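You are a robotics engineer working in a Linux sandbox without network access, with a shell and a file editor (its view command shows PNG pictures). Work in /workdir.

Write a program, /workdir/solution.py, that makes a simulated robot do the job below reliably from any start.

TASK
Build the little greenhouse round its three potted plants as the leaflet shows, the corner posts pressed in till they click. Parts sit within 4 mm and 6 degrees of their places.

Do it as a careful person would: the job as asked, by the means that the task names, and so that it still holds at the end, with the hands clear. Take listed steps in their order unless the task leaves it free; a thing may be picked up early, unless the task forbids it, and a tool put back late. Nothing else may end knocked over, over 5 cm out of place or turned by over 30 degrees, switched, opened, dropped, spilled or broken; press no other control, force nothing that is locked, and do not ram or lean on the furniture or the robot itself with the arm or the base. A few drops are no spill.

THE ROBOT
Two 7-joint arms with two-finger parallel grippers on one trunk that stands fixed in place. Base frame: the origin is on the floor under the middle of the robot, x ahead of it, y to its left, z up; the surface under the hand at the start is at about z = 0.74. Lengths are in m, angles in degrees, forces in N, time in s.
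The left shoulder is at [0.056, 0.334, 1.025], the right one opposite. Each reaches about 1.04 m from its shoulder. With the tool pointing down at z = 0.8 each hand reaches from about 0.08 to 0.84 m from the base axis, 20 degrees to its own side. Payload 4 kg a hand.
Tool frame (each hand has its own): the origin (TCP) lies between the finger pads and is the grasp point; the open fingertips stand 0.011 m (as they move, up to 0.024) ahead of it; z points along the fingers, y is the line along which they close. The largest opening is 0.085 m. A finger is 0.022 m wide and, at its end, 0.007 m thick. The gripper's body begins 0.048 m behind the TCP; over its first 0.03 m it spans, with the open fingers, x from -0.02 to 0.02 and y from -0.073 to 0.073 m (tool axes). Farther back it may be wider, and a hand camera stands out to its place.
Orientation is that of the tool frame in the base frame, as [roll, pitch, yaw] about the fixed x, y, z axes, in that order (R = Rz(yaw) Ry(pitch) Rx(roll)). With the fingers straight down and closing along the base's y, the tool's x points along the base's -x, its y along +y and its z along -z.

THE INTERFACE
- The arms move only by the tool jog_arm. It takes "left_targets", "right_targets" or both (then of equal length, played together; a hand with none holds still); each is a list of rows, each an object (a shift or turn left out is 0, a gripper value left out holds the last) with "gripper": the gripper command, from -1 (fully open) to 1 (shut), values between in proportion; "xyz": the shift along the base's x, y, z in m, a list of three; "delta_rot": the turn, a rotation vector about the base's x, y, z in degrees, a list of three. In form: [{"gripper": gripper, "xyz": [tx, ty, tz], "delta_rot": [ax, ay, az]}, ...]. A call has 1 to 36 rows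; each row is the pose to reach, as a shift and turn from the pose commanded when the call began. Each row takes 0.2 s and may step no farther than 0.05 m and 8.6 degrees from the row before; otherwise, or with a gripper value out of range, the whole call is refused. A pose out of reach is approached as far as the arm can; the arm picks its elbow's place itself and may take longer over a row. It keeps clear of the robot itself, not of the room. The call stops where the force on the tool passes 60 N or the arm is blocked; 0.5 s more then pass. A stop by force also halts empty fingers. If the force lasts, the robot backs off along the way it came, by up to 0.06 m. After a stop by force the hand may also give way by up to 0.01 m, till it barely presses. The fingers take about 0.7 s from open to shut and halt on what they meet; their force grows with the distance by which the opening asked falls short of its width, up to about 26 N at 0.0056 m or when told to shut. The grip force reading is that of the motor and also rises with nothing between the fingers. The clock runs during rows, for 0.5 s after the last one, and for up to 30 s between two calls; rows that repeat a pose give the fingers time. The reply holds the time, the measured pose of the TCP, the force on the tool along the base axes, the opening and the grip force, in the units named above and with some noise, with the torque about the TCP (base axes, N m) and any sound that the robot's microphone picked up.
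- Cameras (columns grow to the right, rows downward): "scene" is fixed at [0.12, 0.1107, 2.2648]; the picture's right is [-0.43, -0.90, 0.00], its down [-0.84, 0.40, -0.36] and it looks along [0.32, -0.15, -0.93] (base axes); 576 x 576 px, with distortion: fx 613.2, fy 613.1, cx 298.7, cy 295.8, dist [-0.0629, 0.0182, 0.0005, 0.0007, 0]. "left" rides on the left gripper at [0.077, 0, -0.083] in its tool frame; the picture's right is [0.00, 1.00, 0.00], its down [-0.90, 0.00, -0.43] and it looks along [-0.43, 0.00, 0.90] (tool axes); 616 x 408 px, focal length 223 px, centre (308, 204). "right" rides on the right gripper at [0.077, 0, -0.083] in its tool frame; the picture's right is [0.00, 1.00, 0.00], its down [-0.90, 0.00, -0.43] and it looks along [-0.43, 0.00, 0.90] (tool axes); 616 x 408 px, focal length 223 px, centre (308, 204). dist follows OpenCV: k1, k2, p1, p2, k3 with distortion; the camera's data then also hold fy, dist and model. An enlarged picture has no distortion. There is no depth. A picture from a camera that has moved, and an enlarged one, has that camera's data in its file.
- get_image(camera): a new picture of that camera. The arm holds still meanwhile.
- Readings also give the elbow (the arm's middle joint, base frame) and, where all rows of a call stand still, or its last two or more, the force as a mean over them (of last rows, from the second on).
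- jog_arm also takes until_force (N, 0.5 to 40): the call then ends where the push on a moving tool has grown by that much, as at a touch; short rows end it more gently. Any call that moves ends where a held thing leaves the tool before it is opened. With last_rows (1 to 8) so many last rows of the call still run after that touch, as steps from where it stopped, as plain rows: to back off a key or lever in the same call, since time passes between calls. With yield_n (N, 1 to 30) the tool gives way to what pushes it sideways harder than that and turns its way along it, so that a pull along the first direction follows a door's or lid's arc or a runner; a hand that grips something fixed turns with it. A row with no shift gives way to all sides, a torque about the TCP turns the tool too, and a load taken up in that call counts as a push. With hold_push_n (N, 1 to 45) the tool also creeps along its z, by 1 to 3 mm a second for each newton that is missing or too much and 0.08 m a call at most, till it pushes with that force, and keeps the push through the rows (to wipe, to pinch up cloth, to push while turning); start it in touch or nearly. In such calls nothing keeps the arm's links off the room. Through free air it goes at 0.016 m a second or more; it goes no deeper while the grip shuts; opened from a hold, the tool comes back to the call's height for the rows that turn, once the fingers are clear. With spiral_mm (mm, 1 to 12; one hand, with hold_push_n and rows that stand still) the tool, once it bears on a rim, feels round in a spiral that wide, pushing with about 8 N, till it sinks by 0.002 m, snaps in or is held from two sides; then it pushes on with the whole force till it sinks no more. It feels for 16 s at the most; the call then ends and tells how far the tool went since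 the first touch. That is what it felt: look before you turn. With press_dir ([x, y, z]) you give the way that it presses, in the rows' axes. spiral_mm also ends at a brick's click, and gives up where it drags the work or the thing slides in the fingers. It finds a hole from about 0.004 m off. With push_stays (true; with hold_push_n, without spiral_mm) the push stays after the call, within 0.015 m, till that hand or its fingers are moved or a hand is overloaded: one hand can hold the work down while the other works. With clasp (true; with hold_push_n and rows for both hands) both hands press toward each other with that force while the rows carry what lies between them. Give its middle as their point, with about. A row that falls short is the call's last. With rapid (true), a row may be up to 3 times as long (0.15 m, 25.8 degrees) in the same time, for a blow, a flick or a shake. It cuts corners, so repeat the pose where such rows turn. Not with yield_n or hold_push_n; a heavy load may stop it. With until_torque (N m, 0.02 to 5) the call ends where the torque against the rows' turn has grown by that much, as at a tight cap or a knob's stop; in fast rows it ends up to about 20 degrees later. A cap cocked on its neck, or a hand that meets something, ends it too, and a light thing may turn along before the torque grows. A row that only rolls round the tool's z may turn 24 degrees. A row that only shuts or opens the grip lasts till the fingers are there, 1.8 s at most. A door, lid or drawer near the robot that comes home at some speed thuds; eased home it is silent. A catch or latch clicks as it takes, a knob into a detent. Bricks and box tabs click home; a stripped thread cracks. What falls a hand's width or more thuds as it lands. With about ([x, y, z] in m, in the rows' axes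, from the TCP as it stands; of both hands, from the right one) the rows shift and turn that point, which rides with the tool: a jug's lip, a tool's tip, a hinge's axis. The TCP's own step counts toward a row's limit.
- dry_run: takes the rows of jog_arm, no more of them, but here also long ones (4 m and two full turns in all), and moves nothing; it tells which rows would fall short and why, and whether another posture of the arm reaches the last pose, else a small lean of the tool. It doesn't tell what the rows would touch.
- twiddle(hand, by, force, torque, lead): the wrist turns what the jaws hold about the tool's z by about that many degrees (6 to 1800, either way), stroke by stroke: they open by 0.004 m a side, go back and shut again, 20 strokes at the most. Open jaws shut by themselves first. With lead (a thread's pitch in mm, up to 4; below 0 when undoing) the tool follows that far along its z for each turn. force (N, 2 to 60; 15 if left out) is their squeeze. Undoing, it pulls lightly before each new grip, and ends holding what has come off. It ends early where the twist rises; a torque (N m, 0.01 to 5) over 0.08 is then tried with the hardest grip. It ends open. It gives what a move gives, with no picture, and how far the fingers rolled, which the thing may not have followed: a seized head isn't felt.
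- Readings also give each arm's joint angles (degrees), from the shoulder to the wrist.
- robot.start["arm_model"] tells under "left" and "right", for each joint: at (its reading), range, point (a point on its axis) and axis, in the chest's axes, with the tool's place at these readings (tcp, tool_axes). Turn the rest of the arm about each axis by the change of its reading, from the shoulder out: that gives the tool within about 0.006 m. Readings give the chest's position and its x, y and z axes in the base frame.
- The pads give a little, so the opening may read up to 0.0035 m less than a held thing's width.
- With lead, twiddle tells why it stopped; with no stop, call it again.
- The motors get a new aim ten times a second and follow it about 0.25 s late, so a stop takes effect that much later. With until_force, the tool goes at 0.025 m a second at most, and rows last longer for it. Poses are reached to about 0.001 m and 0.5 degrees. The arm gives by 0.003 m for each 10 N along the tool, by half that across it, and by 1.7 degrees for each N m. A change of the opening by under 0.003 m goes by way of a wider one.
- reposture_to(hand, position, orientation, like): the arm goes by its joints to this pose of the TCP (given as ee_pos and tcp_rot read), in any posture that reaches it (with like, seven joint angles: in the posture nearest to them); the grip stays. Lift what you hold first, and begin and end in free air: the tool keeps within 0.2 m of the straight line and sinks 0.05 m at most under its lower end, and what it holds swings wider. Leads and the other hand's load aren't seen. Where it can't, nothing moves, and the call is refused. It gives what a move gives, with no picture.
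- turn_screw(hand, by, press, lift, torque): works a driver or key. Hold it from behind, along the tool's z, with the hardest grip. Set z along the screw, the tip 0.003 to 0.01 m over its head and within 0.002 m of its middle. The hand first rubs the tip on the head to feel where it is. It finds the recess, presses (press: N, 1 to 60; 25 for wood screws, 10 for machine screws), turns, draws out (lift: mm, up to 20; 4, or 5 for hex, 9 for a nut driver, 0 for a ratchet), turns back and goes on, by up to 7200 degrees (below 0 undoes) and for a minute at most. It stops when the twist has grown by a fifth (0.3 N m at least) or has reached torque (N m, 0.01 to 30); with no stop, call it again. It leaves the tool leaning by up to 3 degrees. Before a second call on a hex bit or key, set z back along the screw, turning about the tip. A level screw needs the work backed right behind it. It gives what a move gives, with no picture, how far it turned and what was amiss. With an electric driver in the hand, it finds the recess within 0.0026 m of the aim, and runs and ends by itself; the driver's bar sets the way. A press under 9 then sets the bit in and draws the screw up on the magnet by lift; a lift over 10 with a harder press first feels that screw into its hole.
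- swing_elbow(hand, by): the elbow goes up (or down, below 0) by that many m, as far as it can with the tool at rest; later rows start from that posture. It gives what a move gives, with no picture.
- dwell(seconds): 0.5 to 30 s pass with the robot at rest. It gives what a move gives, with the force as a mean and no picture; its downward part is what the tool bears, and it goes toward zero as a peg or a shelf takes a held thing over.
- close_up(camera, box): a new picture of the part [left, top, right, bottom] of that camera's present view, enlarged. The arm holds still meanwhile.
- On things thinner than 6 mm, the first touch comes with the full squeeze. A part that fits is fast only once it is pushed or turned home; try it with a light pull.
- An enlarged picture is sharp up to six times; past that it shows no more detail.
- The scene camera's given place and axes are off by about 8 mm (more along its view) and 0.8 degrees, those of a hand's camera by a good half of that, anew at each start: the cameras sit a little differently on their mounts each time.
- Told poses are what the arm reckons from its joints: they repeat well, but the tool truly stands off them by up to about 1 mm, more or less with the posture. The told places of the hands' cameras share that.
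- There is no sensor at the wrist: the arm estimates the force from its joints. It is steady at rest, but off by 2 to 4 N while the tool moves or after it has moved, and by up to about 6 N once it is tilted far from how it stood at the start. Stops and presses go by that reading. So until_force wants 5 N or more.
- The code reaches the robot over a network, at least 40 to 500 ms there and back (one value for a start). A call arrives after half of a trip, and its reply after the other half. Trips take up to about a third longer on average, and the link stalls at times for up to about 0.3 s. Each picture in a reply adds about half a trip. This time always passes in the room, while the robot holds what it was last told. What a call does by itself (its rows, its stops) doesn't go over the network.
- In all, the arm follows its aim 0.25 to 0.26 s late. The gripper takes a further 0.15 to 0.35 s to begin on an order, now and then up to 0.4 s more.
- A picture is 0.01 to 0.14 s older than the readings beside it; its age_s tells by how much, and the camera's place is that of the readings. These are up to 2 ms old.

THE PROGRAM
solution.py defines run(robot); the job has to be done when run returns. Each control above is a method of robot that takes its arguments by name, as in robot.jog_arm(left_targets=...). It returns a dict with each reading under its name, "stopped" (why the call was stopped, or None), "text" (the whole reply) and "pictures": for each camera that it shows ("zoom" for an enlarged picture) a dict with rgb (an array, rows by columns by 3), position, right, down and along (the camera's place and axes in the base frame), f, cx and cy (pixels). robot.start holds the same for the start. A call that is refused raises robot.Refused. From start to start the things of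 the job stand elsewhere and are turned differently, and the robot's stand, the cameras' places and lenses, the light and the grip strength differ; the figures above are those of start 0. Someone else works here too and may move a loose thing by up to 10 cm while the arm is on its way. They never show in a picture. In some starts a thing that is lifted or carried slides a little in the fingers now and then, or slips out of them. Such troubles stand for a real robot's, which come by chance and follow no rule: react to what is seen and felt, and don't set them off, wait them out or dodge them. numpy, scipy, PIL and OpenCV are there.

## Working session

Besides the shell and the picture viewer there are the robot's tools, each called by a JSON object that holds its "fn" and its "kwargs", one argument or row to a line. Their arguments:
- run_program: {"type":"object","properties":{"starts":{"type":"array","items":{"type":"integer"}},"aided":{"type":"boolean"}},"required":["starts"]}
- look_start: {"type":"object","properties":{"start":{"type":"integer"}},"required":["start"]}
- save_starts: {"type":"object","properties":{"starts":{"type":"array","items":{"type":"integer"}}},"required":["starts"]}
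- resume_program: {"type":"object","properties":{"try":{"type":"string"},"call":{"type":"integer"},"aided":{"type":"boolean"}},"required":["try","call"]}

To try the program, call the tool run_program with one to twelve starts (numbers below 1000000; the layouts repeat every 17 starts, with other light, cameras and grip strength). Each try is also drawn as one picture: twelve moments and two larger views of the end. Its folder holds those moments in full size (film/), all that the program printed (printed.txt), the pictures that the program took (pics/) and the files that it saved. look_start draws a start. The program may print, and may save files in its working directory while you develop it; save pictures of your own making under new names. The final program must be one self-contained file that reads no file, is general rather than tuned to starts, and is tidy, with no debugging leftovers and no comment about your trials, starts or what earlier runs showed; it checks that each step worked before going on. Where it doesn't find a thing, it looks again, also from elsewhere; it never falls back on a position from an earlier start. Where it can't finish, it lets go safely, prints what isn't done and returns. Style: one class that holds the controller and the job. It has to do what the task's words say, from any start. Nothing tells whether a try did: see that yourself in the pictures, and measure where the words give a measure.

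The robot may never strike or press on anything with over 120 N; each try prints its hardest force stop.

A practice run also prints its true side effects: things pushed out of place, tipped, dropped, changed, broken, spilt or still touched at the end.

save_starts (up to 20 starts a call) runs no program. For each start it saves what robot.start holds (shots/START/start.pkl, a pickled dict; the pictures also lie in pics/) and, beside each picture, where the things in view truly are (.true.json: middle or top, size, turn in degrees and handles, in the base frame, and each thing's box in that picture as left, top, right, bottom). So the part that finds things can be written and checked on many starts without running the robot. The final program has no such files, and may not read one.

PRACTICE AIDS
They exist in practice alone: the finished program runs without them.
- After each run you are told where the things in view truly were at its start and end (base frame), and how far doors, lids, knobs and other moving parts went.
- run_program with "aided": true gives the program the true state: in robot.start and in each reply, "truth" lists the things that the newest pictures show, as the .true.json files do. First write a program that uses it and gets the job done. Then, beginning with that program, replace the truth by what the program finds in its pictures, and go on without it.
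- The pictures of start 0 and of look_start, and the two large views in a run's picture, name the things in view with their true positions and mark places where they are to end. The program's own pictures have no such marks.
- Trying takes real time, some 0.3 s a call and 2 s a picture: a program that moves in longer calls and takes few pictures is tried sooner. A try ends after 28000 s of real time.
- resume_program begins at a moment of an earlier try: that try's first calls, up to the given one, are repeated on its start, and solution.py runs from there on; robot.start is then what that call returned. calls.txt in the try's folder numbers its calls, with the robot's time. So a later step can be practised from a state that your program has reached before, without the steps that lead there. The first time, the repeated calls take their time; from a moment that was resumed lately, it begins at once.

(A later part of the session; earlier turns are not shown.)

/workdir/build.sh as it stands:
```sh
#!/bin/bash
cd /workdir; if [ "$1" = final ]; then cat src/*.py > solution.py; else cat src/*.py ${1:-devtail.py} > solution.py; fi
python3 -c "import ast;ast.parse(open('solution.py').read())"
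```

```bash
cd /workdir && sed -n 1,400p src/e_job.py
```

```text
# ---------------------------------------------------------------- the job

OTHER = {"left": "right", "right": "left"}
SIDE = {"left": 1, "right": -1}
NEAREST_WALL = -0.48               # the y of the wall on the right is taken to be this till it is seen
STATIONS = [("left", 0.44, 0.15, 28), ("left", 0.44, 0.44, 28), ("left", 0.62, 0.32, 15),    # the camera's x and y, the lean
            ("right", 0.62, -0.42, 15), ("right", 0.62, -0.06, 15), ("right", 0.47, -0.28, 20)]
DETOURS = [(0, 0), (0.04, 0.07), (0.02, -0.05)]    # shifts of the stations, to look from elsewhere
WOOD, SLATE = np.array([135.0, 116.0, 83.0]), np.array([121.0, 124.0, 129.0])
HOVER = shift(z=-0.1)              # from a grip to where the hand begins its approach
ASIDE = 0.03                       # how far beside that it first looks at the part
SLIDE = 0.02                       # how far a part may slide down in the fingers unnoticed
HOPELESS = 40                      # the cost from which a way of doing something is not tried
DETOUR_COST = 12                   # the cost of laying a part down on its way
PATIENCE = 6                       # how many setbacks one seat may have


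class Setback(Exception):
    """A step did not work out; the message says how."""


class Greenhouse:
    def __init__(self, robot):
        self.robot = robot
        self.reading = robot.start
        self.shapes = make_shapes()
        self.table = 0.74
        self.seats = leaflet()
        self.parts = []
        self.base = None
        self.surveys = 0
        self.sounds = ""
        self.attempts = []
        self.fall = None
        self.hands = {}
        for name in ("left", "right"):
            picture, tool = robot.start["pictures"][name], self.tool(name)
            axes = Rotation.from_matrix(np.c_[picture["right"], picture["down"], picture["along"]]).as_matrix()
            height, width = picture["rgb"].shape[:2]
            self.hands[name] = Record(arm=make_arm(robot.start, name), goal=tool, gap=0.085, load=None, watching=False,
                                      mount=inverse(tool) @ pose(picture["position"], axes), gain=np.ones(3),
                                      focal=picture["f"], centre=np.array([picture["cx"], picture["cy"]]),
                                      size=np.array([width, height]))
        self.set_wall(NEAREST_WALL)

    def set_wall(self, wall):
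        """Tells the arms where the wall is, where they park, and where the other one then is."""
        self.wall = wall
        for hand, spot in (("left", (0.33, 0.6, 1.08)), ("right", (0.42, wall + 0.2, 1.08))):
            state = self.hands[hand]
            state.arm.wall, state.parked = wall, upright_tool(spot)
            self.hands[OTHER[hand]].arm.other = links(*elbow_up(state.arm, state.parked)[1:], state.parked)

    # ------------------------------------------------------------ moving

    def tool(self, hand):
        angles = self.reading[hand + "_tcp_rot"]
        return pose(self.reading[hand + "_ee_pos"], Rotation.from_euler("xyz", angles, degrees=True).as_matrix())

    def joints(self, hand):
        return np.radians(self.reading[hand + "_joint angles"])

    def gap(self, hand):
        return self.reading[hand + "_finger_gap"]

    def jog(self, hand, rows, gap=None, **options):
        """Plays poses as rows, with the fingers going to the gap. Says whether the call was stopped."""
        state = self.hands[hand]
        state.gap = state.gap if gap is None else gap
        while rows:
            far = [np.linalg.norm(offset(state.goal, row)[3:]) > 160 * DEG for row in rows[:36]]
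            count = far.index(True) if True in far else len(far)
            targets = [{"xyz": (row - state.goal)[:3, 3].tolist(), "gripper": float(1 - 2 * state.gap / 0.085),
                        "delta_rot": (rotvec(row[:3, :3] @ state.goal[:3, :3].T) / DEG).tolist()} for row in rows[:count]]
            self.reading = self.robot.jog_arm(**{hand + "_targets": targets}, **options)
            self.sounds += "".join(line for line in self.reading["text"].splitlines() if line.startswith("heard"))
            state.goal, rows = rows[count - 1], rows[count:]
            if self.reading["stopped"] or "out of reach" in self.reading["text"]:
                state.goal = self.tool(hand)
                return True
        return False

    def move(self, hand, *targets, gap=None, stride=0.045, **options):
        """Goes through poses in straight lines, pausing at each corner."""
        rows, start = [], self.hands[hand].goal
        for target in targets:
            rows += rows[-1:] + path(start, target, stride)
            start = target
        return self.jog(hand, rows, gap, **options)

    def feel(self, hand, target, stride):
        """Goes toward a pose till the tool meets something, and says whether it did.

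        The force is only an estimate, so a stop counts when it comes again at the same place.
        """
        for _ in range(4):
            before = self.tool(hand)
            if not self.move(hand, target, stride=stride, until_force=8):
                return False
            if close(before, self.tool(hand), 2.5 * MM, 2):
                break
        return True

    def hand_points(self, hand):
        """Points on the gripper and its load, in the tool frame."""
        state = self.hands[hand]
        points = gripper_model(round(max(self.gap(hand), state.gap), 3)).skin
        if state.load:
            points = np.vstack([points, carry(state.hold, self.shapes[state.load.kind].corners)])
        return points

    def skyline(self, start, end, without=None):
        """The height of the tallest thing near the way between two places."""
        way = np.linspace(start[:2, 3], end[:2, 3], 12)
        tops = [self.table + (0.08 if len(self.parts) > len(self.seats) else 0.14)]
        for part in self.parts:
            corners = carry(part.pose, self.shapes[part.kind].corners)
            if part is not without and np.linalg.norm(corners[:, None, :2] - way, axis=2).min() < 0.14:
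                tops.append(corners[:, 2].max())
        return max(tops)

    def rehearse(self, hand, rows):
        """How the arm would follow these rows.

        Tells whether its elbow stays up and off the wall, whether it also ends at ease, and how near
        it comes to the other arm.
        """
        other = OTHER[hand]
        tool, points, _ = forward(self.hands[other].arm, self.joints(other))
        there, joints, safe, room = links(points[3], points[5], tool), self.joints(hand), True, np.inf
        fold = max(131 * DEG, joints[3] + 2 * DEG)    # folded further, the arm swings its elbow out
        for row in rows:
            joints, points, miss = follow(self.hands[hand].arm, joints, row)
            safe &= miss < 2 * MM and abs(joints).max() < 170 * DEG and joints[3] < fold
            safe &= points[3, 1] > self.wall + 0.1 and points[3, 2] > 1.08
            room = min(room, apart(links(points[3], points[5], row), there))
        shoulder, *_, bend, roll = joints / DEG
        easy = safe and swivel(points) < 40 and abs(shoulder) < 105 and 12 < bend < 112 and abs(roll) < 160
        return Record(safe=safe, easy=easy, room=room)

    def make_room(self, hand, rows):
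        """Parks the other arm if these rows would come near it."""
        other = self.hands[OTHER[hand]]
        if self.rehearse(hand, rows).room < (0.18 if other.watching else 0.25) and not other.load:
            if not close(other.goal, other.parked, 0.01, 5):
                self.travel(OTHER[hand], other.parked)

    def travel(self, hand, target, gap=None, then=None):
        """Goes to a pose through free air, over everything on the way, with the other arm well clear.

        The arm arrives in a posture from which it can go on to the pose then.
        """
        state = self.hands[hand]
        start, points, state.watching = state.goal, self.hand_points(hand), False
        roll = state.arm.way * self.joints(hand)[6] / DEG
        hang = max(-(points @ row[2, :3]).min() for row in [start] + path(start, target, 1.0, roll))
        hang += SLIDE if state.load else 0
        height = self.skyline(start, target, state.load) + 0.02 + hang
        up, over = (shift(z=max(0, height - place[2, 3])) @ place for place in (start, target))
        rising = path(start, up, 0.04) if up[2, 3] > start[2, 3] + MM else []
        sinking = [over] + path(over, target, 0.04) if over[2, 3] > target[2, 3] + MM else []
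        rows = rising + rising[-1:] + path(up, over, 0.048, roll) + sinking
        later = [] if then is None else path(target, then, 0.04)
        if not self.rehearse(hand, rows + later).easy:
            sideways = SIDE[hand] * np.clip(SIDE[hand] * (start + target)[1, 3] / 2, 0.12, 0.33)
            between = upright_tool((0.5, max(sideways, self.wall + 0.22), 0), swing_and_yaw(target)[1], 5)
            between[2, 3] = max(self.skyline(between, target, state.load) + 0.02 + hang, height) + 0.07
            there = rising + rising[-1:] + path(up, between, 0.048, roll)
            onward = path(between, over, 0.048) + sinking
            rows = there + onward
            if not self.rehearse(hand, rows + later).easy:
                self.go(hand, there if self.rehearse(hand, there).safe else rising, target)
                self.reposture(hand, between)
                rows = onward
                if not self.rehearse(hand, rows + later).safe:
                    self.make_room(hand, rows)
                    self.reposture(hand, shift(z=0.06) @ over)
                    rows = path(state.goal, target, 0.04)
        self.go(hand, rows, target, gap, later)

    def paced(self, hand, rows):
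        """These rows with more between them where a joint would have to hurry: the elbow would swing out."""
        state, joints, slower = self.hands[hand], self.joints(hand), []
        for last, row in zip([state.goal, *rows], rows):
            before, joints = joints, follow(state.arm, joints, row)[0]
            count = 1 + int(np.abs(joints - before).max() / (10 * DEG))
            slower += [nudge(last, offset(last, row) * k / count) for k in range(1, count)] + [row]
        return slower

    def go(self, hand, rows, target, gap=None, later=()):
        if target is not self.hands[hand].parked and rows:
            self.make_room(hand, [*rows, *later])
        if self.jog(hand, self.paced(hand, rows), gap):
            raise Setback("it slipped out of the fingers" if self.hands[hand].load and not self.holding(hand)
                          else f"the {hand} arm was stopped on its way")

    def reposture(self, hand, target):
        """Goes to a pose by the joints, so that the elbow comes straight up."""
        state = self.hands[hand]
        with suppress(self.robot.Refused):
            self.reading = self.robot.reposture_to(
                hand=hand, position=target[:3, 3].tolist(), like=elbow_up(state.arm, target)[0].tolist(),
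                orientation=Rotation.from_matrix(target[:3, :3]).as_euler("xyz", degrees=True).tolist())
        state.goal = self.tool(hand)
        if not close(state.goal, target, 0.005, 2):
            raise Setback(f"the {hand} arm could not change its posture")

    # ------------------------------------------------------------ looking

    def look(self, hand, points, margin=0.015, lenience=0.45):
        """An enlarged picture from a hand's camera that shows these points.

        lenience is how much an edge counts in it that has not the part's colour, as in shade or glare.
        """
        state = self.hands[hand]
        self.jog(hand, [state.goal])    # lets the arm settle
        tool = state.goal = self.tool(hand)
        view = Record(hand=hand, tool=tool, camera=tool @ state.mount, focal=state.focal, centre=state.centre, lenience=lenience,
                      gap=self.gap(hand), gripper=(bulk(gripper_solids(self.gap(hand))[:7]), tool))
        rim = np.concatenate([points + margin * way for way in np.vstack([np.eye(3), -np.eye(3)])])
        pixels = np.clip(project(view, rim), 0, state.size)
        low, high = pixels.min(axis=0), pixels.max(axis=0)
        half = state.size / 2 * np.clip(((high - low) / state.size).max(), 1 / 6, 1)
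        middle = np.clip((low + high) / 2, half, state.size - half)
        box = np.rint(np.r_[middle - half, middle + half]).astype(int).tolist()
        picture = self.robot.close_up(camera=hand, box=box)["pictures"]["zoom"]
        view.focal, view.centre, view.rgb = picture["f"], np.array([picture["cx"], picture["cy"]]), picture["rgb"]
        return self.develop(view)

    def develop(self, view):
        """Brings a picture up to date with its camera's calibration and white balance."""
        state = self.hands[view.hand]
        view.camera = view.tool @ state.mount
        view.image = cv2.GaussianBlur((view.rgb * state.gain).astype(np.float32), (0, 0), 0.7)
        view.clear = np.ones(view.rgb.shape[:2], np.uint8)
        for corners in gripper_solids(view.gap)[:7]:
            outline = project(view, carry(view.tool, np.array(corners) * MM))
            cv2.fillConvexPoly(view.clear, cv2.convexHull(outline.astype(np.int32)), 0)
        return view

    def look_at(self, hand, part, margin=0.015):
        return self.look(hand, carry(part.pose, self.shapes[part.kind].corners), margin)

    def view_from(self, hand, point, yaw, lean, away):
        """Brings the camera to face a point, with the hand turned about so, as far as the arm allows."""
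        state, options = self.hands[hand], []
        for turned, leaned in product(range(-120, 121, 15), range(0, 51, 5)):
            tool = upright_tool((0, 0, 0), turned, leaned)
            tool = pose(point - carry(tool @ state.mount, (0, 0, away))) @ tool
            options.append((3 * strain(state.arm, tool, 120) + ((turned - yaw) / 20) ** 2 + ((leaned - lean) / 8) ** 2, tool))
        self.travel(hand, min(options, key=lambda option: option[0])[1], gap=0.085)

    def look_round(self, spot, points, margin, away, lenience):
        """Pictures of these points from three sides of a spot."""
        hand, views = "left" if spot[1] > self.base.pose[1, 3] - 0.1 else "right", []
        for yaw, lean in ((0, 50), (-70, 50), (-70, 0)):
            self.view_from(hand, spot, yaw * SIDE[hand], lean, away)
            views.append(self.look(hand, points, margin, lenience))
        return views

    def watch(self, hand):
        """Brings a free hand to where its camera sees the greenhouse from the side."""
        if not self.hands[hand].watching:
            spot = (0.42, self.base.pose[1, 3] + 0.31 * SIDE[hand], self.table + 0.29)
            self.travel(hand, upright_tool(spot, 110 * SIDE[hand], -35), gap=0.085)
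            self.hands[hand].watching = True

    def find_wall(self):
        """Finds where the wooden table ends at the wall."""
        self.travel("right", upright_tool((0.55, NEAREST_WALL + 0.22, self.table + 0.32), 0, 25), gap=0.085)
        ys = np.arange(-0.72, -0.38, 0.005)
        points = np.array(block(np.linspace(0.6, 0.85, 20), ys, [self.table]))
        view = self.look("right", points)
        colours = sample(view.image, project(view, points).reshape(-1, len(ys), 2))
        warmth = np.percentile((colours[..., 0] - colours[..., 2]) / (colours.sum(axis=-1) + 12), 75, axis=0)
        self.set_wall(ys[np.argmax(warmth > (warmth.min() + warmth.max()) / 2)])

    def overviews(self):
        """Pictures of the whole table, each time from other places than the last."""
        dx, dy = DETOURS[self.surveys % len(DETOURS)]
        self.surveys += 1
        views = []
        for hand, x, y, lean in STATIONS:
            y, tool = max(y + dy, self.wall + 0.19), upright_tool((0, 0, 0), 0, lean)
            self.travel(hand, pose((x + dx, y, self.table + 0.42) - (tool @ self.hands[hand].mount)[:3, 3]) @ tool, gap=0.085)
            for near, far, top in ((0.31, 0.62, 0), (0.57, 0.81, 0.11)):
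                views.append(self.look(hand, np.array([(near, y, self.table), (far, y, self.table + top)]), 0, 0))
        return views

    def balance(self, views, points, reference):
        """Sets each camera's white balance so that the median colour at these points becomes the reference."""
        for hand, state in self.hands.items():
            colours = [sample(view.rgb, pixels[None])[0][in_picture(view, pixels)]
                       for view in views if view.hand == hand for pixels in [project(view, points)]]
            state.gain = reference / np.maximum(np.median(np.vstack(colours), axis=0), 1)
        for view in views:
            self.develop(view)

    def calibrate(self):
        """Solves for both cameras' mounts and the base's pose from pictures of the base."""
        views, names, shape = [], list(self.hands), self.shapes["base"]
        for hand, inward in (("right", 1), ("left", -1)):
            for yaw, lean in ((90 * inward, 45), (45 * inward, 5), (0, 25), (-60 * inward, 30)):
                self.view_from(hand, self.base.pose[:3, 3], yaw, lean, 0.25)
                views.append(self.look_at(hand, self.base, 0.025))
        self.balance(views, carry(self.base.pose, np.array(block(range(-80, 81, 10), (-45, 45), [0])) * MM), SLATE)
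        sightings = []
        for view in views:
            fit = fit_pose(shape, self.base.pose, [view], spread(7, 7, 10, 0.6, 0.6, 1.5))
            if fit.quality > 0.5:
                found = fit.matches[0]
                good = (found.weight > 0.1) & (np.abs(found.offset) < 1.2)
                sightings.append((view, found.points[good], project(view, carry(fit.pose, found.points[good]))))
        if any(sum(view.hand == name for view, _, _ in sightings) < 3 for name in names):
            raise Setback("the cameras could not be calibrated on the base")
        sigma = np.r_[np.tile(spread(8, 8, 12, 1, 1, 1), 2), spread(20, 20, 10, 0.05, 0.05, 5)]

        def misses(steps):
            steps = steps.reshape(3, 6)
            parts = [steps.ravel() / sigma]
            for view, points, pixels in sightings:
                camera = view.tool @ nudge(self.hands[view.hand].mount, steps[names.index(view.hand)])
                trial = Record(camera=camera, focal=view.focal, centre=view.centre)
                parts.append((project(trial, carry(nudge(self.base.pose, steps[2]), points)) - pixels).ravel()
                             * 3 / np.sqrt(len(points)))
            return np.concatenate(parts)
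        steps = least_squares(misses, np.zeros(18), x_scale=sigma).x.reshape(3, 6)
        for name, step in zip(names, steps):
            self.hands[name].mount = nudge(self.hands[name].mount, step)
        self.base.pose = nudge(self.base.pose, steps[2])
        self.table = self.base.pose[2, 3] - 0.022

    # ------------------------------------------------------------ finding

    def bodies(self, *without):
        return [(self.shapes[part.kind].body, part.pose) for part in self.parts
                if not any(part is other for other in without)]

    def fit(self, part, guess, views, sigma):
        """Fits a part's model near a guess; a pot's turn about its own axis cannot be seen and is kept."""
        sigma = sigma * (1, 1, 1, 1, 1, 0.01 if part.kind == "pot" else 1)
        shape = self.shapes[part.kind]
        showing = [view for view in views if in_picture(view, project(view, carry(guess, shape.corners))).mean() > 0.2]
        return fit_pose(shape, guess, showing or views, sigma, self.bodies(part))

    def candidates(self, kind, views, count, hints, fallen):
        """Fits of a kind's model wherever its colour suggests one, and at the hints; the best first."""
        shape, fits = self.shapes[kind], []
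        colours = [shape.colour[0]] + ["bright white"] * (fallen and shape.colour[0] == "white")
        maps = [colour_maps(views, colour) for colour in colours]
        strays = tumble(shape, maps[-1], self.fall.spot, 6) if fallen else []
        rests = [(shift(z=self.table + height * MM - carry(turned, shape.corners)[:, 2].min()) @ turned, yaws)
                 for turned, height, yaws in KINDS[kind].rests]
        for guess in [*propose(shape, rests, maps[0], count + 4), *hints, *strays]:
            sigma = own_axes(guess, spread(4, 4, 4, 2, 2, 10 if kind in ("pot", "post") else 3))
            sigma[0] = max(sigma[0], np.ptp(shape.corners[:, 0]) / 25)
            fit = self.fit(Record(kind=kind), guess, views, sigma)
            inside, outside = (carry(fit.pose, points) for points in probes(shape, guess))
            contrast = max(colour_at(one, inside) - colour_at(one, outside) for one in maps)
            if self.base and not -0.24 < (fit.pose - self.base.pose)[0, 3] < 0.18:    # the table's edge, or the leaflet
                fit.quality *= 0.5
            if contrast > 0.12:
                fits.append((fit.quality ** 3 * contrast, fit))
        return [fit for _, fit in sorted(fits, key=lambda entry: -entry[0])]

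    def seek(self, kind, views, count, least, hints=(), fallen=False):
        """Finds up to so many further parts of a kind that fit at least so well."""
        shape = self.shapes[kind]
        sockets = [part for part in self.parts if fallen and part.placed and part.kind in ("base", "frame")]
        for fit in self.candidates(kind, views, count, hints, fallen):
            points = carry(fit.pose, shape.points)
            overlap = any((distance(body, carry(inverse(place), points)) < -0.5 * MM).mean() > 0.05
                          for body, place in self.bodies(*sockets))
            twin = any(np.linalg.norm((points - carry(part.pose, shape.points)).mean(axis=0)) < 0.03
                       for part in self.parts if part.kind == kind)
            if count and fit.quality > least and not overlap and not twin:
                self.parts.append(Record(kind=kind, pose=fit.pose, placed=False, plant=None, examined=False))
                count -= 1

    def find_base(self):
        """Finds the base and calibrates the cameras on it. Gives the pictures of the table."""
        self.parts, self.base = [], None
        self.find_wall()
        views = self.overviews()
        self.balance(views, np.array(block(np.linspace(0.45, 0.8, 20), np.linspace(-0.5, 0.5, 50), [self.table])), WOOD)
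        self.seek("base", views, 1, 0.3)
        if not self.parts:
            raise Setback("the base was not found")
        self.base = self.parts[0]
        self.base.pose = pose(self.base.pose[:3, 3]) @ turn("z", heading(self.base.pose) % 180 - 180)
        self.calibrate()
        self.base.placed = True
        return views

    def survey(self):
        """Finds all parts that are still loose."""
        views = self.overviews() if self.base and self.base.placed else self.find_base()
        fallen = self.fall and any(seat.kind == self.fall.kind and not seat.part for seat in self.seats) and self.fall.kind
        if fallen:
            views += self.look_round(self.fall.spot, self.fall.spot[None], 0.17, 0.38, 0)
```

```bash
cd /workdir && sed -n 400,800p src/e_job.py
```

```text
            views += self.look_round(self.fall.spot, self.fall.spot[None], 0.17, 0.38, 0)
        last_seen, self.parts = self.parts, [part for part in self.parts if part.placed]
        for view in views:
            self.develop(view)
        for (rank, least), kind in product(enumerate((0.62, 0.45, 0.3)), KINDS):
            missing = sum(seat.kind == kind for seat in self.seats) - sum(part.kind == kind for part in self.parts)
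            hints = [part.pose for part in last_seen if part.kind == kind and not part.placed]
            if kind == fallen:    # it may have dropped into its seat, askew
                hints += [self.fall.site @ turn("x", i) @ turn("y", j) for i, j in product((0, -12, 12), repeat=2)]
            if missing > 0:
                self.seek(kind, views, missing, least + 0.1 * (kind == fallen), hints, kind == fallen and rank > 0)
            for view, part in product(views, self.parts):
                if part.kind == kind != "base":
                    cover(view, self.shapes[kind], part.pose)
        self.name_plants([self.develop(view) for view in views])

    def name_plants(self, views):
        """Tells the loose pots apart by the colour of their plants."""
        pots = [part for part in self.parts if part.kind == "pot" and not part.placed]
        names = [seat.plant for seat in self.seats if seat.plant and not seat.part]
        crown = np.array(lathe([(3, 56), (6, 55), (9, 53), (11, 52)], count=12)) * MM
        for pot in pots:
            pixels = [project(view, carry(pot.pose, crown)) for view in views]
            colours = np.vstack([sample(view.image, at[None])[0][in_picture(view, at) & (sample(view.clear, at[None])[0] > 0)]
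                                 for view, at in zip(views, pixels)])
            pot.shade = colours.sum(axis=0) / max(colours.sum(), 1)
        order = min(permutations(names, len(pots)),
                    key=lambda order: sum(np.sum((pot.shade - PLANTS[name]) ** 2) for pot, name in zip(pots, order)))
        for pot, name in zip(pots, order):
            pot.plant = name

    # ------------------------------------------------------------ planning

    def seat_pose(self, seat):
        return next(part.pose for part in self.parts if part.kind == seat.on) @ seat.place

    def crowding(self, tool, gap, part, place):
        """How near the gripper comes to anything with the part at this place: 0 when well clear."""
        opened, shut, lacks = gripper_model(gap), gripper_model(KINDS[part.kind].grip[1] * MM), []
        points = carry(tool, opened.skin)
        fingers = opened.skin[:, 2] > -0.02
        floor = carry(place, self.shapes[part.kind].corners)[:, 2].min()
        if part.kind in WALL_PANES and tilt(place) % 170 > 10:    # a finger may go under its edge
            floor = min(floor, self.table + 0.007)
        lacks += [floor + 2 * MM - points[fingers, 2].min(), self.wall + 0.015 - points[:, 1].min(),
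                  0.4 * (self.table + 0.025 - points[~fingers, 2].min()),    # the boards and their pegs
                  0.2 * ((points @ (1, 0, -0.3)).max() + 0.3 * self.table - self.base.pose[0, 3] - 0.17)]    # the leaflet
        for other in self.parts:
            shape, there = self.shapes[other.kind], place if other is part else other.pose
            outline = np.vstack([shape.points, shape.corners])
            checks = [(opened, back, 1.5 if other is part else 6) for back in (0, 0.04)] + [(shut, 0, 2)] * (other is not part)
            for model, back, margin in checks:
                between = inverse(there) @ tool @ shift(z=-back)
                lacks.append(margin * MM - min(clearance(shape.body, shape.corners, carry(between, model.skin)),
                                               clearance(model.body, model.skin, carry(inverse(between), outline))))
        return (max(0, *lacks) / (1.2 * MM)) ** 2

    def easiest(self, hand, grasp, gap, part, place, limit):
        """Of the turns that leave a part the same, the one in which it is handled best there; with its cost."""
        arm, best, options = self.hands[hand].arm, (limit, None), []
        for twin in twins(part.kind):
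            tool = place @ twin @ grasp
            cost = max(strain(arm, there) for there in (tool, tool @ HOVER, shift(z=0.13) @ tool))
            lean, yaw = tilt(tool @ DOWN), swing_and_yaw(tool)[1]
            options.append((cost + (lean / 45) ** 2 + (lean / 55) ** 6 + (yaw / 150) ** 2, twin))
        for cost, twin in sorted(options, key=lambda option: option[0]):
            if cost < best[0]:
                cost += self.crowding(place @ twin @ grasp, gap, part, place @ twin)
                best = min(best, (cost, twin), key=lambda option: option[0])
        return best

    def transfer(self, part, start, end, limit):
        """The easiest way, under a limit of cost, to bring a part from one pose to another; else None."""
        best, leave_gap = None, KINDS[part.kind].grip[3] * MM
        for way, hand in product(ways(part.kind, tilt(start) > 10), self.hands):
            failures = sum(tried.hand == hand and close(tried.way.swing @ tried.way.grasp, way.swing @ way.grasp, 0.015, 14)
                           for tried in self.attempts)
            cost = way.cost + (5 * max(0, failures - 1) if way.swing is LEVEL else 12 * failures)
            take, from_twin = self.easiest(hand, way.swing @ way.grasp, way.gap, part, start, limit - cost)
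            if from_twin is not None:
                leave, twin = self.easiest(hand, way.grasp, leave_gap, part, end, limit - cost - take)
                if twin is not None:
                    limit = cost + take + leave
                    best = Record(cost=limit, part=part, hand=hand, way=way, start=start @ from_twin, end=end @ twin)
        return best

    def stages(self, part):
        """Poses on the free table before the base in which a part can be laid down as it lies now."""
        shape = self.shapes[part.kind]
        for side, yaw in product((0, 0.05, -0.05, 0.1, -0.1), range(0, 360, 45)):
            turned = turn("z", yaw) @ pose(rotation=part.pose[:3, :3])
            corners = carry(turned, shape.corners)
            middle = (corners.min(axis=0) + corners.max(axis=0)) / 2
            place = self.base.pose[:3, 3] + (-0.15, side, 0) - middle
            place[2] = self.table - corners[:, 2].min()
            points = carry(pose(place) @ turned, np.vstack([shape.points, shape.corners]))
            inside = (np.abs(carry(inverse(self.base.pose), points)[:, :2] - (0, -0.15)) < (0.155, 0.07)).all()
            if inside and all(distance(body, carry(inverse(there), points)).min() > 0.015 for body, there in self.bodies(part)):
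                yield pose(place) @ turned

    def loose(self, seat):
        return [part for part in self.parts if part.kind == seat.kind and part.plant == seat.plant and not part.placed]

    def route(self, parts, site):
        """The next transfer that brings one of these parts toward a site: straight there, or to where it is handier."""
        best, limit = None, 2 * HOPELESS
        for part in parts:
            direct = self.transfer(part, part.pose, site, min(limit, HOPELESS))
            if direct:
                best, limit, direct.final = direct, direct.cost, True
        for part in parts:
            for stage in self.stages(part) if limit > DETOUR_COST and part.kind not in WALL_PANES else []:
                first = self.transfer(part, part.pose, stage, min(limit - DETOUR_COST, HOPELESS))
                second = first and self.transfer(part, stage, site, min(limit - DETOUR_COST - first.cost, HOPELESS - 5))
                if second:
                    best, limit, first.final = first, DETOUR_COST + first.cost + second.cost, False
        return best

    def plan(self, seat):
        """The next transfer toward filling a seat. A part that has fallen onto the base goes first."""
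        loose, site = self.loose(seat), self.seat_pose(seat)
        if not loose:
            raise Setback("it was not found")
        on_base = [part for part in loose for there in [inverse(self.base.pose) @ part.pose]
                   if (np.abs(carry(there, self.shapes[part.kind].corners)[:, :2]) < (0.125, 0.08)).all(axis=1).any()]
        best = self.route(on_base, site) or self.route(loose, site)
        if not best:
            raise Setback("no hand can take it to its place")
        return best

    # ------------------------------------------------------------ taking and placing

    def measure(self, part, views, sigma, yaws=(0,)):
        """Brings a part's pose up to date from close pictures."""
        fits = [self.fit(part, part.pose @ turn("z", yaw), views, sigma) for yaw in yaws]
        fit = max(fits, key=lambda fit: fit.agreement)
        if fit.quality < 0.35:
            raise Setback("it is not where it was expected")
        part.pose = fit.pose

    def examine(self, part):
        """Settles from close by which way round a part lies, and forgets it if it is not there."""
        corners = self.shapes[part.kind].corners
        middle = pose((corners.min(axis=0) + corners.max(axis=0)) / 2)
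        spot = pose((part.pose @ middle)[:3, 3])
        away = 0.12 + 1.3 * (self.skyline(spot, spot) - self.table)
        views = self.look_round(spot[:3, 3], carry(part.pose, corners), 0.03, away, 0.45)
        guesses = [part.pose @ middle @ turn(*other) @ inverse(middle) for other in [("x", 0), *KINDS[part.kind].alike]]
        sigma = spread(4, 4, 4, 3, 3, 15 if part.kind == "post" else 3)
        fit = max((self.fit(part, guess, views, sigma) for guess in guesses), key=lambda fit: fit.agreement)
        part.pose, part.examined = fit.pose, True
        if fit.quality < 0.5:
            self.parts = [other for other in self.parts if other is not part]

    def beside(self, hand, tool):
        """A pose a little to one side of this one, the easier for the arm."""
        return min((tool @ shift(y=way * ASIDE) for way in (1, -1)), key=lambda side: strain(self.hands[hand].arm, side))

    def reach_for(self, hand, part, way):
        """Finds a loose part from close by and brings the open fingers round it."""
        state, grasp = self.hands[hand], way.swing @ way.grasp
        self.travel(hand, self.beside(hand, part.pose @ grasp @ HOVER), way.gap, then=part.pose @ grasp)
        first = self.look_at(hand, part, 0.025)
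        self.measure(part, [first], own_axes(part.pose, spread(4, 4, 3, 1.5, 1.5, 8 if part.kind == "post" else 3)),
                     range(-30, 46, 15) if part.kind == "post" else (0,))
        self.move(hand, part.pose @ grasp @ HOVER, part.pose @ grasp @ shift(z=-0.065))
        if self.feel(hand, part.pose @ grasp, 0.005):
            if not close(state.goal, part.pose @ grasp, 4 * MM, 3):
                raise Setback("the fingers met something on their way to it")
            grasp = inverse(part.pose) @ shift(z=MM) @ state.goal
        second, sigma = self.look_at(hand, part), spread(1.5, 1.5, 1.5, 1, 1, 2)
        seen_first = part.pose
        self.measure(part, [second], sigma)
        if close(seen_first, part.pose, 2.5 * MM, 5):
            with suppress(Setback):
                self.measure(part, [first, second], sigma)
        self.move(hand, part.pose @ grasp, stride=0.005)

    def take(self, hand, part, way):
        """Grips a loose part and lifts it. An opening wider than the part means that it is jammed or not alone."""
        state, width, skew = self.hands[hand], KINDS[part.kind].grip[1] * MM, tilt(way.swing) * DEG
        self.reach_for(hand, part, way)
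        self.jog(hand, [state.goal], gap=0)
        state.load, state.origin, self.sounds = part, part.pose @ way.swing, ""
        state.hold, gripped = centred(inverse(self.tool(hand)) @ state.origin, part.kind), state.goal
        if self.holding(hand) and -4.5 < (self.gap(hand) - width) / MM < 1.2 + 20 * np.tan(skew):
            stopped = self.move(hand, shift(z=0.03 + 0.07 * np.sin(skew)) @ gripped, stride=0.006)
            if not stopped and self.gap(hand) < width + 1.2 * MM:
                return
        if self.holding(hand):
            self.feel(hand, gripped, 0.005)
            self.jog(hand, [state.goal] * 2, gap=way.gap)
            state.load = None
        raise Setback("it did not come up cleanly in the fingers")

    def measure_hold(self, views):
        """Finds how the part lies in the fingers, in which it may have slid or turned."""
        state, part = self.hands[views[0].hand], self.hands[views[0].hand].load
        if not self.holding(views[0].hand):
            raise Setback("it slipped out of the fingers")
        pivot = shift(z=KINDS[part.kind].grip[0] * MM)
        shape, guess = merge([(self.shapes[part.kind], inverse(pivot))]), part.pose @ pivot
        play, swing = KINDS[part.kind].play
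        sigma = np.hypot(own_axes(state.hold, spread(play, 0.4, play, 0.4, swing, 0.4)),
                         own_axes(guess, spread(0, 0, 2.5, *((1.5, 1.5, 3) if part.kind == "roof pane" else (0, 0, 0)))))
        fit = likeliest([fit_pose(shape, shift(z=-slide * MM) @ guess, views, sigma, [views[0].gripper, *self.bodies(part)])
                         for slide in (0, 5, 10, 15, 20, 25, -6)])
        if fit.quality < 0.35:
            raise Setback("it has shifted in the fingers")
        part.pose = fit.pose @ inverse(pivot)
        state.hold = inverse(views[0].tool) @ part.pose

    def sight(self, hand, seat, points):
        """Pictures of points at a seat, and the motion from where the seat is thought to be to where they show it."""
        views = [self.look(name, points, 0.03) for name in (hand, OTHER[hand])[:1 + (seat.kind in EDGE_ON)]]
        support = next(other for other in self.parts if other.kind == seat.on)
        fixed = [support] + [other for other in self.parts if other.placed and other.kind == "post" and seat.on == "base"]
        site = merge([(self.shapes[other.kind], inverse(support.pose) @ other.pose) for other in fixed])
        seen = []
        for view, sigma in zip(views, (spread(1, 1, 0.7, 0.15, 0.15, 0.3), spread(2, 2, 2, 0.15, 0.15, 0.3))):
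            fit = fit_pose(site, support.pose, [view], sigma, [views[0].gripper, *self.bodies(*fixed)])
            seen.append(fit.pose if fit.quality > 0.3 else support.pose)
            view.camera = seen[0] @ inverse(seen[-1]) @ view.camera    # so that both cameras agree on the seat
        return views, seen[0] @ inverse(support.pose)

    def aim(self, hand, seat, place):
        """Looks at the part in the hand and at its seat. Gives the tool's pose that brings them together."""
        state, part = self.hands[hand], self.hands[hand].load
        part.pose, corners = state.goal @ state.hold, self.shapes[part.kind].corners
        views, error = self.sight(hand, seat, np.vstack([carry(part.pose, corners), carry(place, corners)]))
        part.pose = views[0].tool @ state.hold
        self.measure_hold(views)
        return error @ place @ inverse(state.hold)

    def press(self, hand, home, kind):
        """Lowers the part in the hand into its seat. Says whether it went home."""
        entry = KINDS[kind].entry
        for force in (8, 16, 26) if kind == "post" else (8, 13):
            self.move(hand, shift(z=-(force + 4) * MM) @ home, stride=0.0025, until_force=force)
            short = (self.tool(hand) - home)[2, 3] / MM
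            done = "snap" in self.sounds if kind == "post" else short < 3.5
            if done or (force > 8 and short > 0.65 * entry):
                break
        return done

    def relieve(self, hand):
        """Takes the downward push off the tool."""
        goal = self.hands[hand].goal
        if (self.tool(hand) - goal)[2, 3] > 0.5 * MM:
            self.move(hand, shift(z=(self.tool(hand) - goal)[2, 3]) @ goal)

    def put(self, hand, seat, place):
        """Carries the part in the hand to its seat and sets it in."""
        state, above = self.hands[hand], shift(z=(KINDS[seat.kind].entry + 8) * MM)
        home = place @ inverse(state.hold)
        self.travel(hand, shift(z=SLIDE) @ above @ home, then=home)
        if seat.kind in EDGE_ON:
            self.watch(OTHER[hand])
        for _ in range(3):
            for _ in range(3):
                home, before = self.aim(hand, seat, place), state.goal
                self.move(hand, above @ home)
                if close(before, state.goal, 1.5 * MM, 1):
                    break
            if self.press(hand, home, seat.kind):
                return self.relieve(hand)
            place = shift(*(self.tool(hand) - home)[:2, 3]) @ place    # a chamfer pushes it toward its seat
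            self.move(hand, above @ home, stride=0.01)
        raise Setback("it did not go into its seat")

    def set_down(self, hand, place):
        """Lowers the part in the hand at a place till it rests, and lets go."""
        part, there = self.hands[hand].load, place @ inverse(self.hands[hand].hold)
        self.travel(hand, shift(z=0.02 + SLIDE) @ there, then=there)
        self.feel(hand, shift(z=-0.015) @ there, 0.0025)
        self.relieve(hand)
        self.release(hand)
        part.pose = place

    def release(self, hand):
        """Opens the fingers and takes them up and away."""
        state, part = self.hands[hand], self.hands[hand].load
        self.jog(hand, [state.goal] * 2, gap=KINDS[part.kind].grip[3] * MM)
        part.pose, state.load = self.tool(hand) @ state.hold, None
        self.move(hand, shift(z=0.06) @ state.goal, stride=0.012)

    def inspect(self, hand, seat, part, place):
        """Checks that a part which has been let go sits in its place, and no higher."""
        self.move(hand, self.beside(hand, self.hands[hand].goal @ shift(z=-0.03)))
        part.pose, corners = place, self.shapes[part.kind].corners
        views, error = self.sight(hand, seat, carry(place, corners))
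        place, middle = error @ place, pose(corners.mean(axis=0))
        fit = likeliest([self.fit(part, shift(z=rise * MM) @ place, views, spread(2, 2, 2, 2, 2, 2)) for rise in (0, 7)])
        part.pose = fit.pose
        if fit.quality < 0.35 or not close(place @ middle, fit.pose @ middle, 4 * MM, 5):
            raise Setback("it does not sit right")

    # ------------------------------------------------------------ the job

    def advance(self, seat):
        """Makes the next transfer toward filling a seat."""
        for part in self.loose(seat):
            doubtful = part.kind == "cap" or (self.fall and tilt(part.pose) > 20)    # from afar their sides look alike
            if doubtful and not part.examined:
                self.examine(part)
        plan = self.plan(seat)
        self.attempts.append(plan)
        hand, part = plan.hand, plan.part
        part.pose = plan.start
        self.take(hand, part, plan.way)
        if not plan.final:
            return self.set_down(hand, plan.end)
        self.put(hand, seat, plan.end)
        self.release(hand)
        if part.kind != "post":    # a post has clicked
            self.inspect(hand, seat, part, plan.end)
        self.settle(seat, part, plan.end)

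    def settle(self, seat, part, place):
        part.pose, part.placed, seat.part, self.attempts = place, True, part, []

    def holding(self, hand):
        part = self.hands[hand].load
        return part is not None and self.gap(hand) > 0.4 * KINDS[part.kind].grip[1] * MM

    def put_away(self, hand):
        """Sets down what a hand holds: where it came from, else on the free table; failing that, lowers it where it is."""
        state, part = self.hands[hand], self.hands[hand].load
        part.pose = state.goal @ state.hold
        for place in [state.origin, *self.stages(part)][:3]:
            with suppress(Setback):
                if self.holding(hand):
                    self.set_down(hand, place)
        if self.holding(hand):
            self.feel(hand, shift(z=self.table - state.goal[2, 3]) @ state.goal, 0.005)
            self.relieve(hand)

    def recover(self, seat):
        """After a setback: puts away what a hand still holds and brings both hands up, empty."""
        for hand, state in self.hands.items():
            if self.holding(hand):
                self.put_away(hand)
            if state.load:
                part, spot = state.load, np.r_[state.goal[:2, 3], self.table]
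                self.release(hand)
                site = self.seat_pose(seat)
                if part.kind == "post" and "snap" in self.sounds and np.linalg.norm((part.pose - site)[:2, 3]) < 0.03:
                    self.settle(seat, part, site)    # it fell into its socket and clicked
                else:
                    self.fall = Record(kind=part.kind, spot=spot, site=site)
            if state.goal[2, 3] < self.table + 0.2:
                self.move(hand, state.goal @ shift(z=-0.07), stride=0.012)

    def build(self):
        """Fills the seats in the leaflet's order, looking over the table anew after each setback."""
        surveyed = False
        for seat in self.seats:
            setbacks = 0
            while not seat.part and setbacks < PATIENCE:
                try:
                    if not surveyed:
                        self.survey()
                        surveyed = True
                    self.advance(seat)
                except (Setback, self.robot.Refused) as setback:
                    print(f"{seat.name}: {setback}")
                    setbacks, surveyed = setbacks + 1, False
                    with suppress(self.robot.Refused):
                        self.recover(seat)
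            if not seat.part:
                break
        for hand, state in self.hands.items():
            with suppress(Setback, self.robot.Refused):
                self.travel(hand, state.parked)
        undone = [seat.name for seat in self.seats if not seat.part]
        print("Not done: " + ", ".join(undone) if undone else "The greenhouse is built.")


def run(robot):
    Greenhouse(robot).build()
```

```bash
cd /workdir && ./build.sh final && python3 -m pyflakes solution.py; awk 'length>125' solution.py | wc -l; awk '{ if (length>m) m=length } END {print m}' solution.py; grep -nE "open\(|truth|dev|pickle" solution.py | head
```

```text
6
129
83:    """Standard deviations of a pose along its own axes, given in mm and degrees."""
88:    """Standard deviations along the outer axes, as those along the pose's own axes."""
997:        return self.develop(view)
999:    def develop(self, view):
1066:            self.develop(view)
1172:            self.develop(view)
1183:        self.name_plants([self.develop(view) for view in views])
python3.13: No module named pyflakes
```

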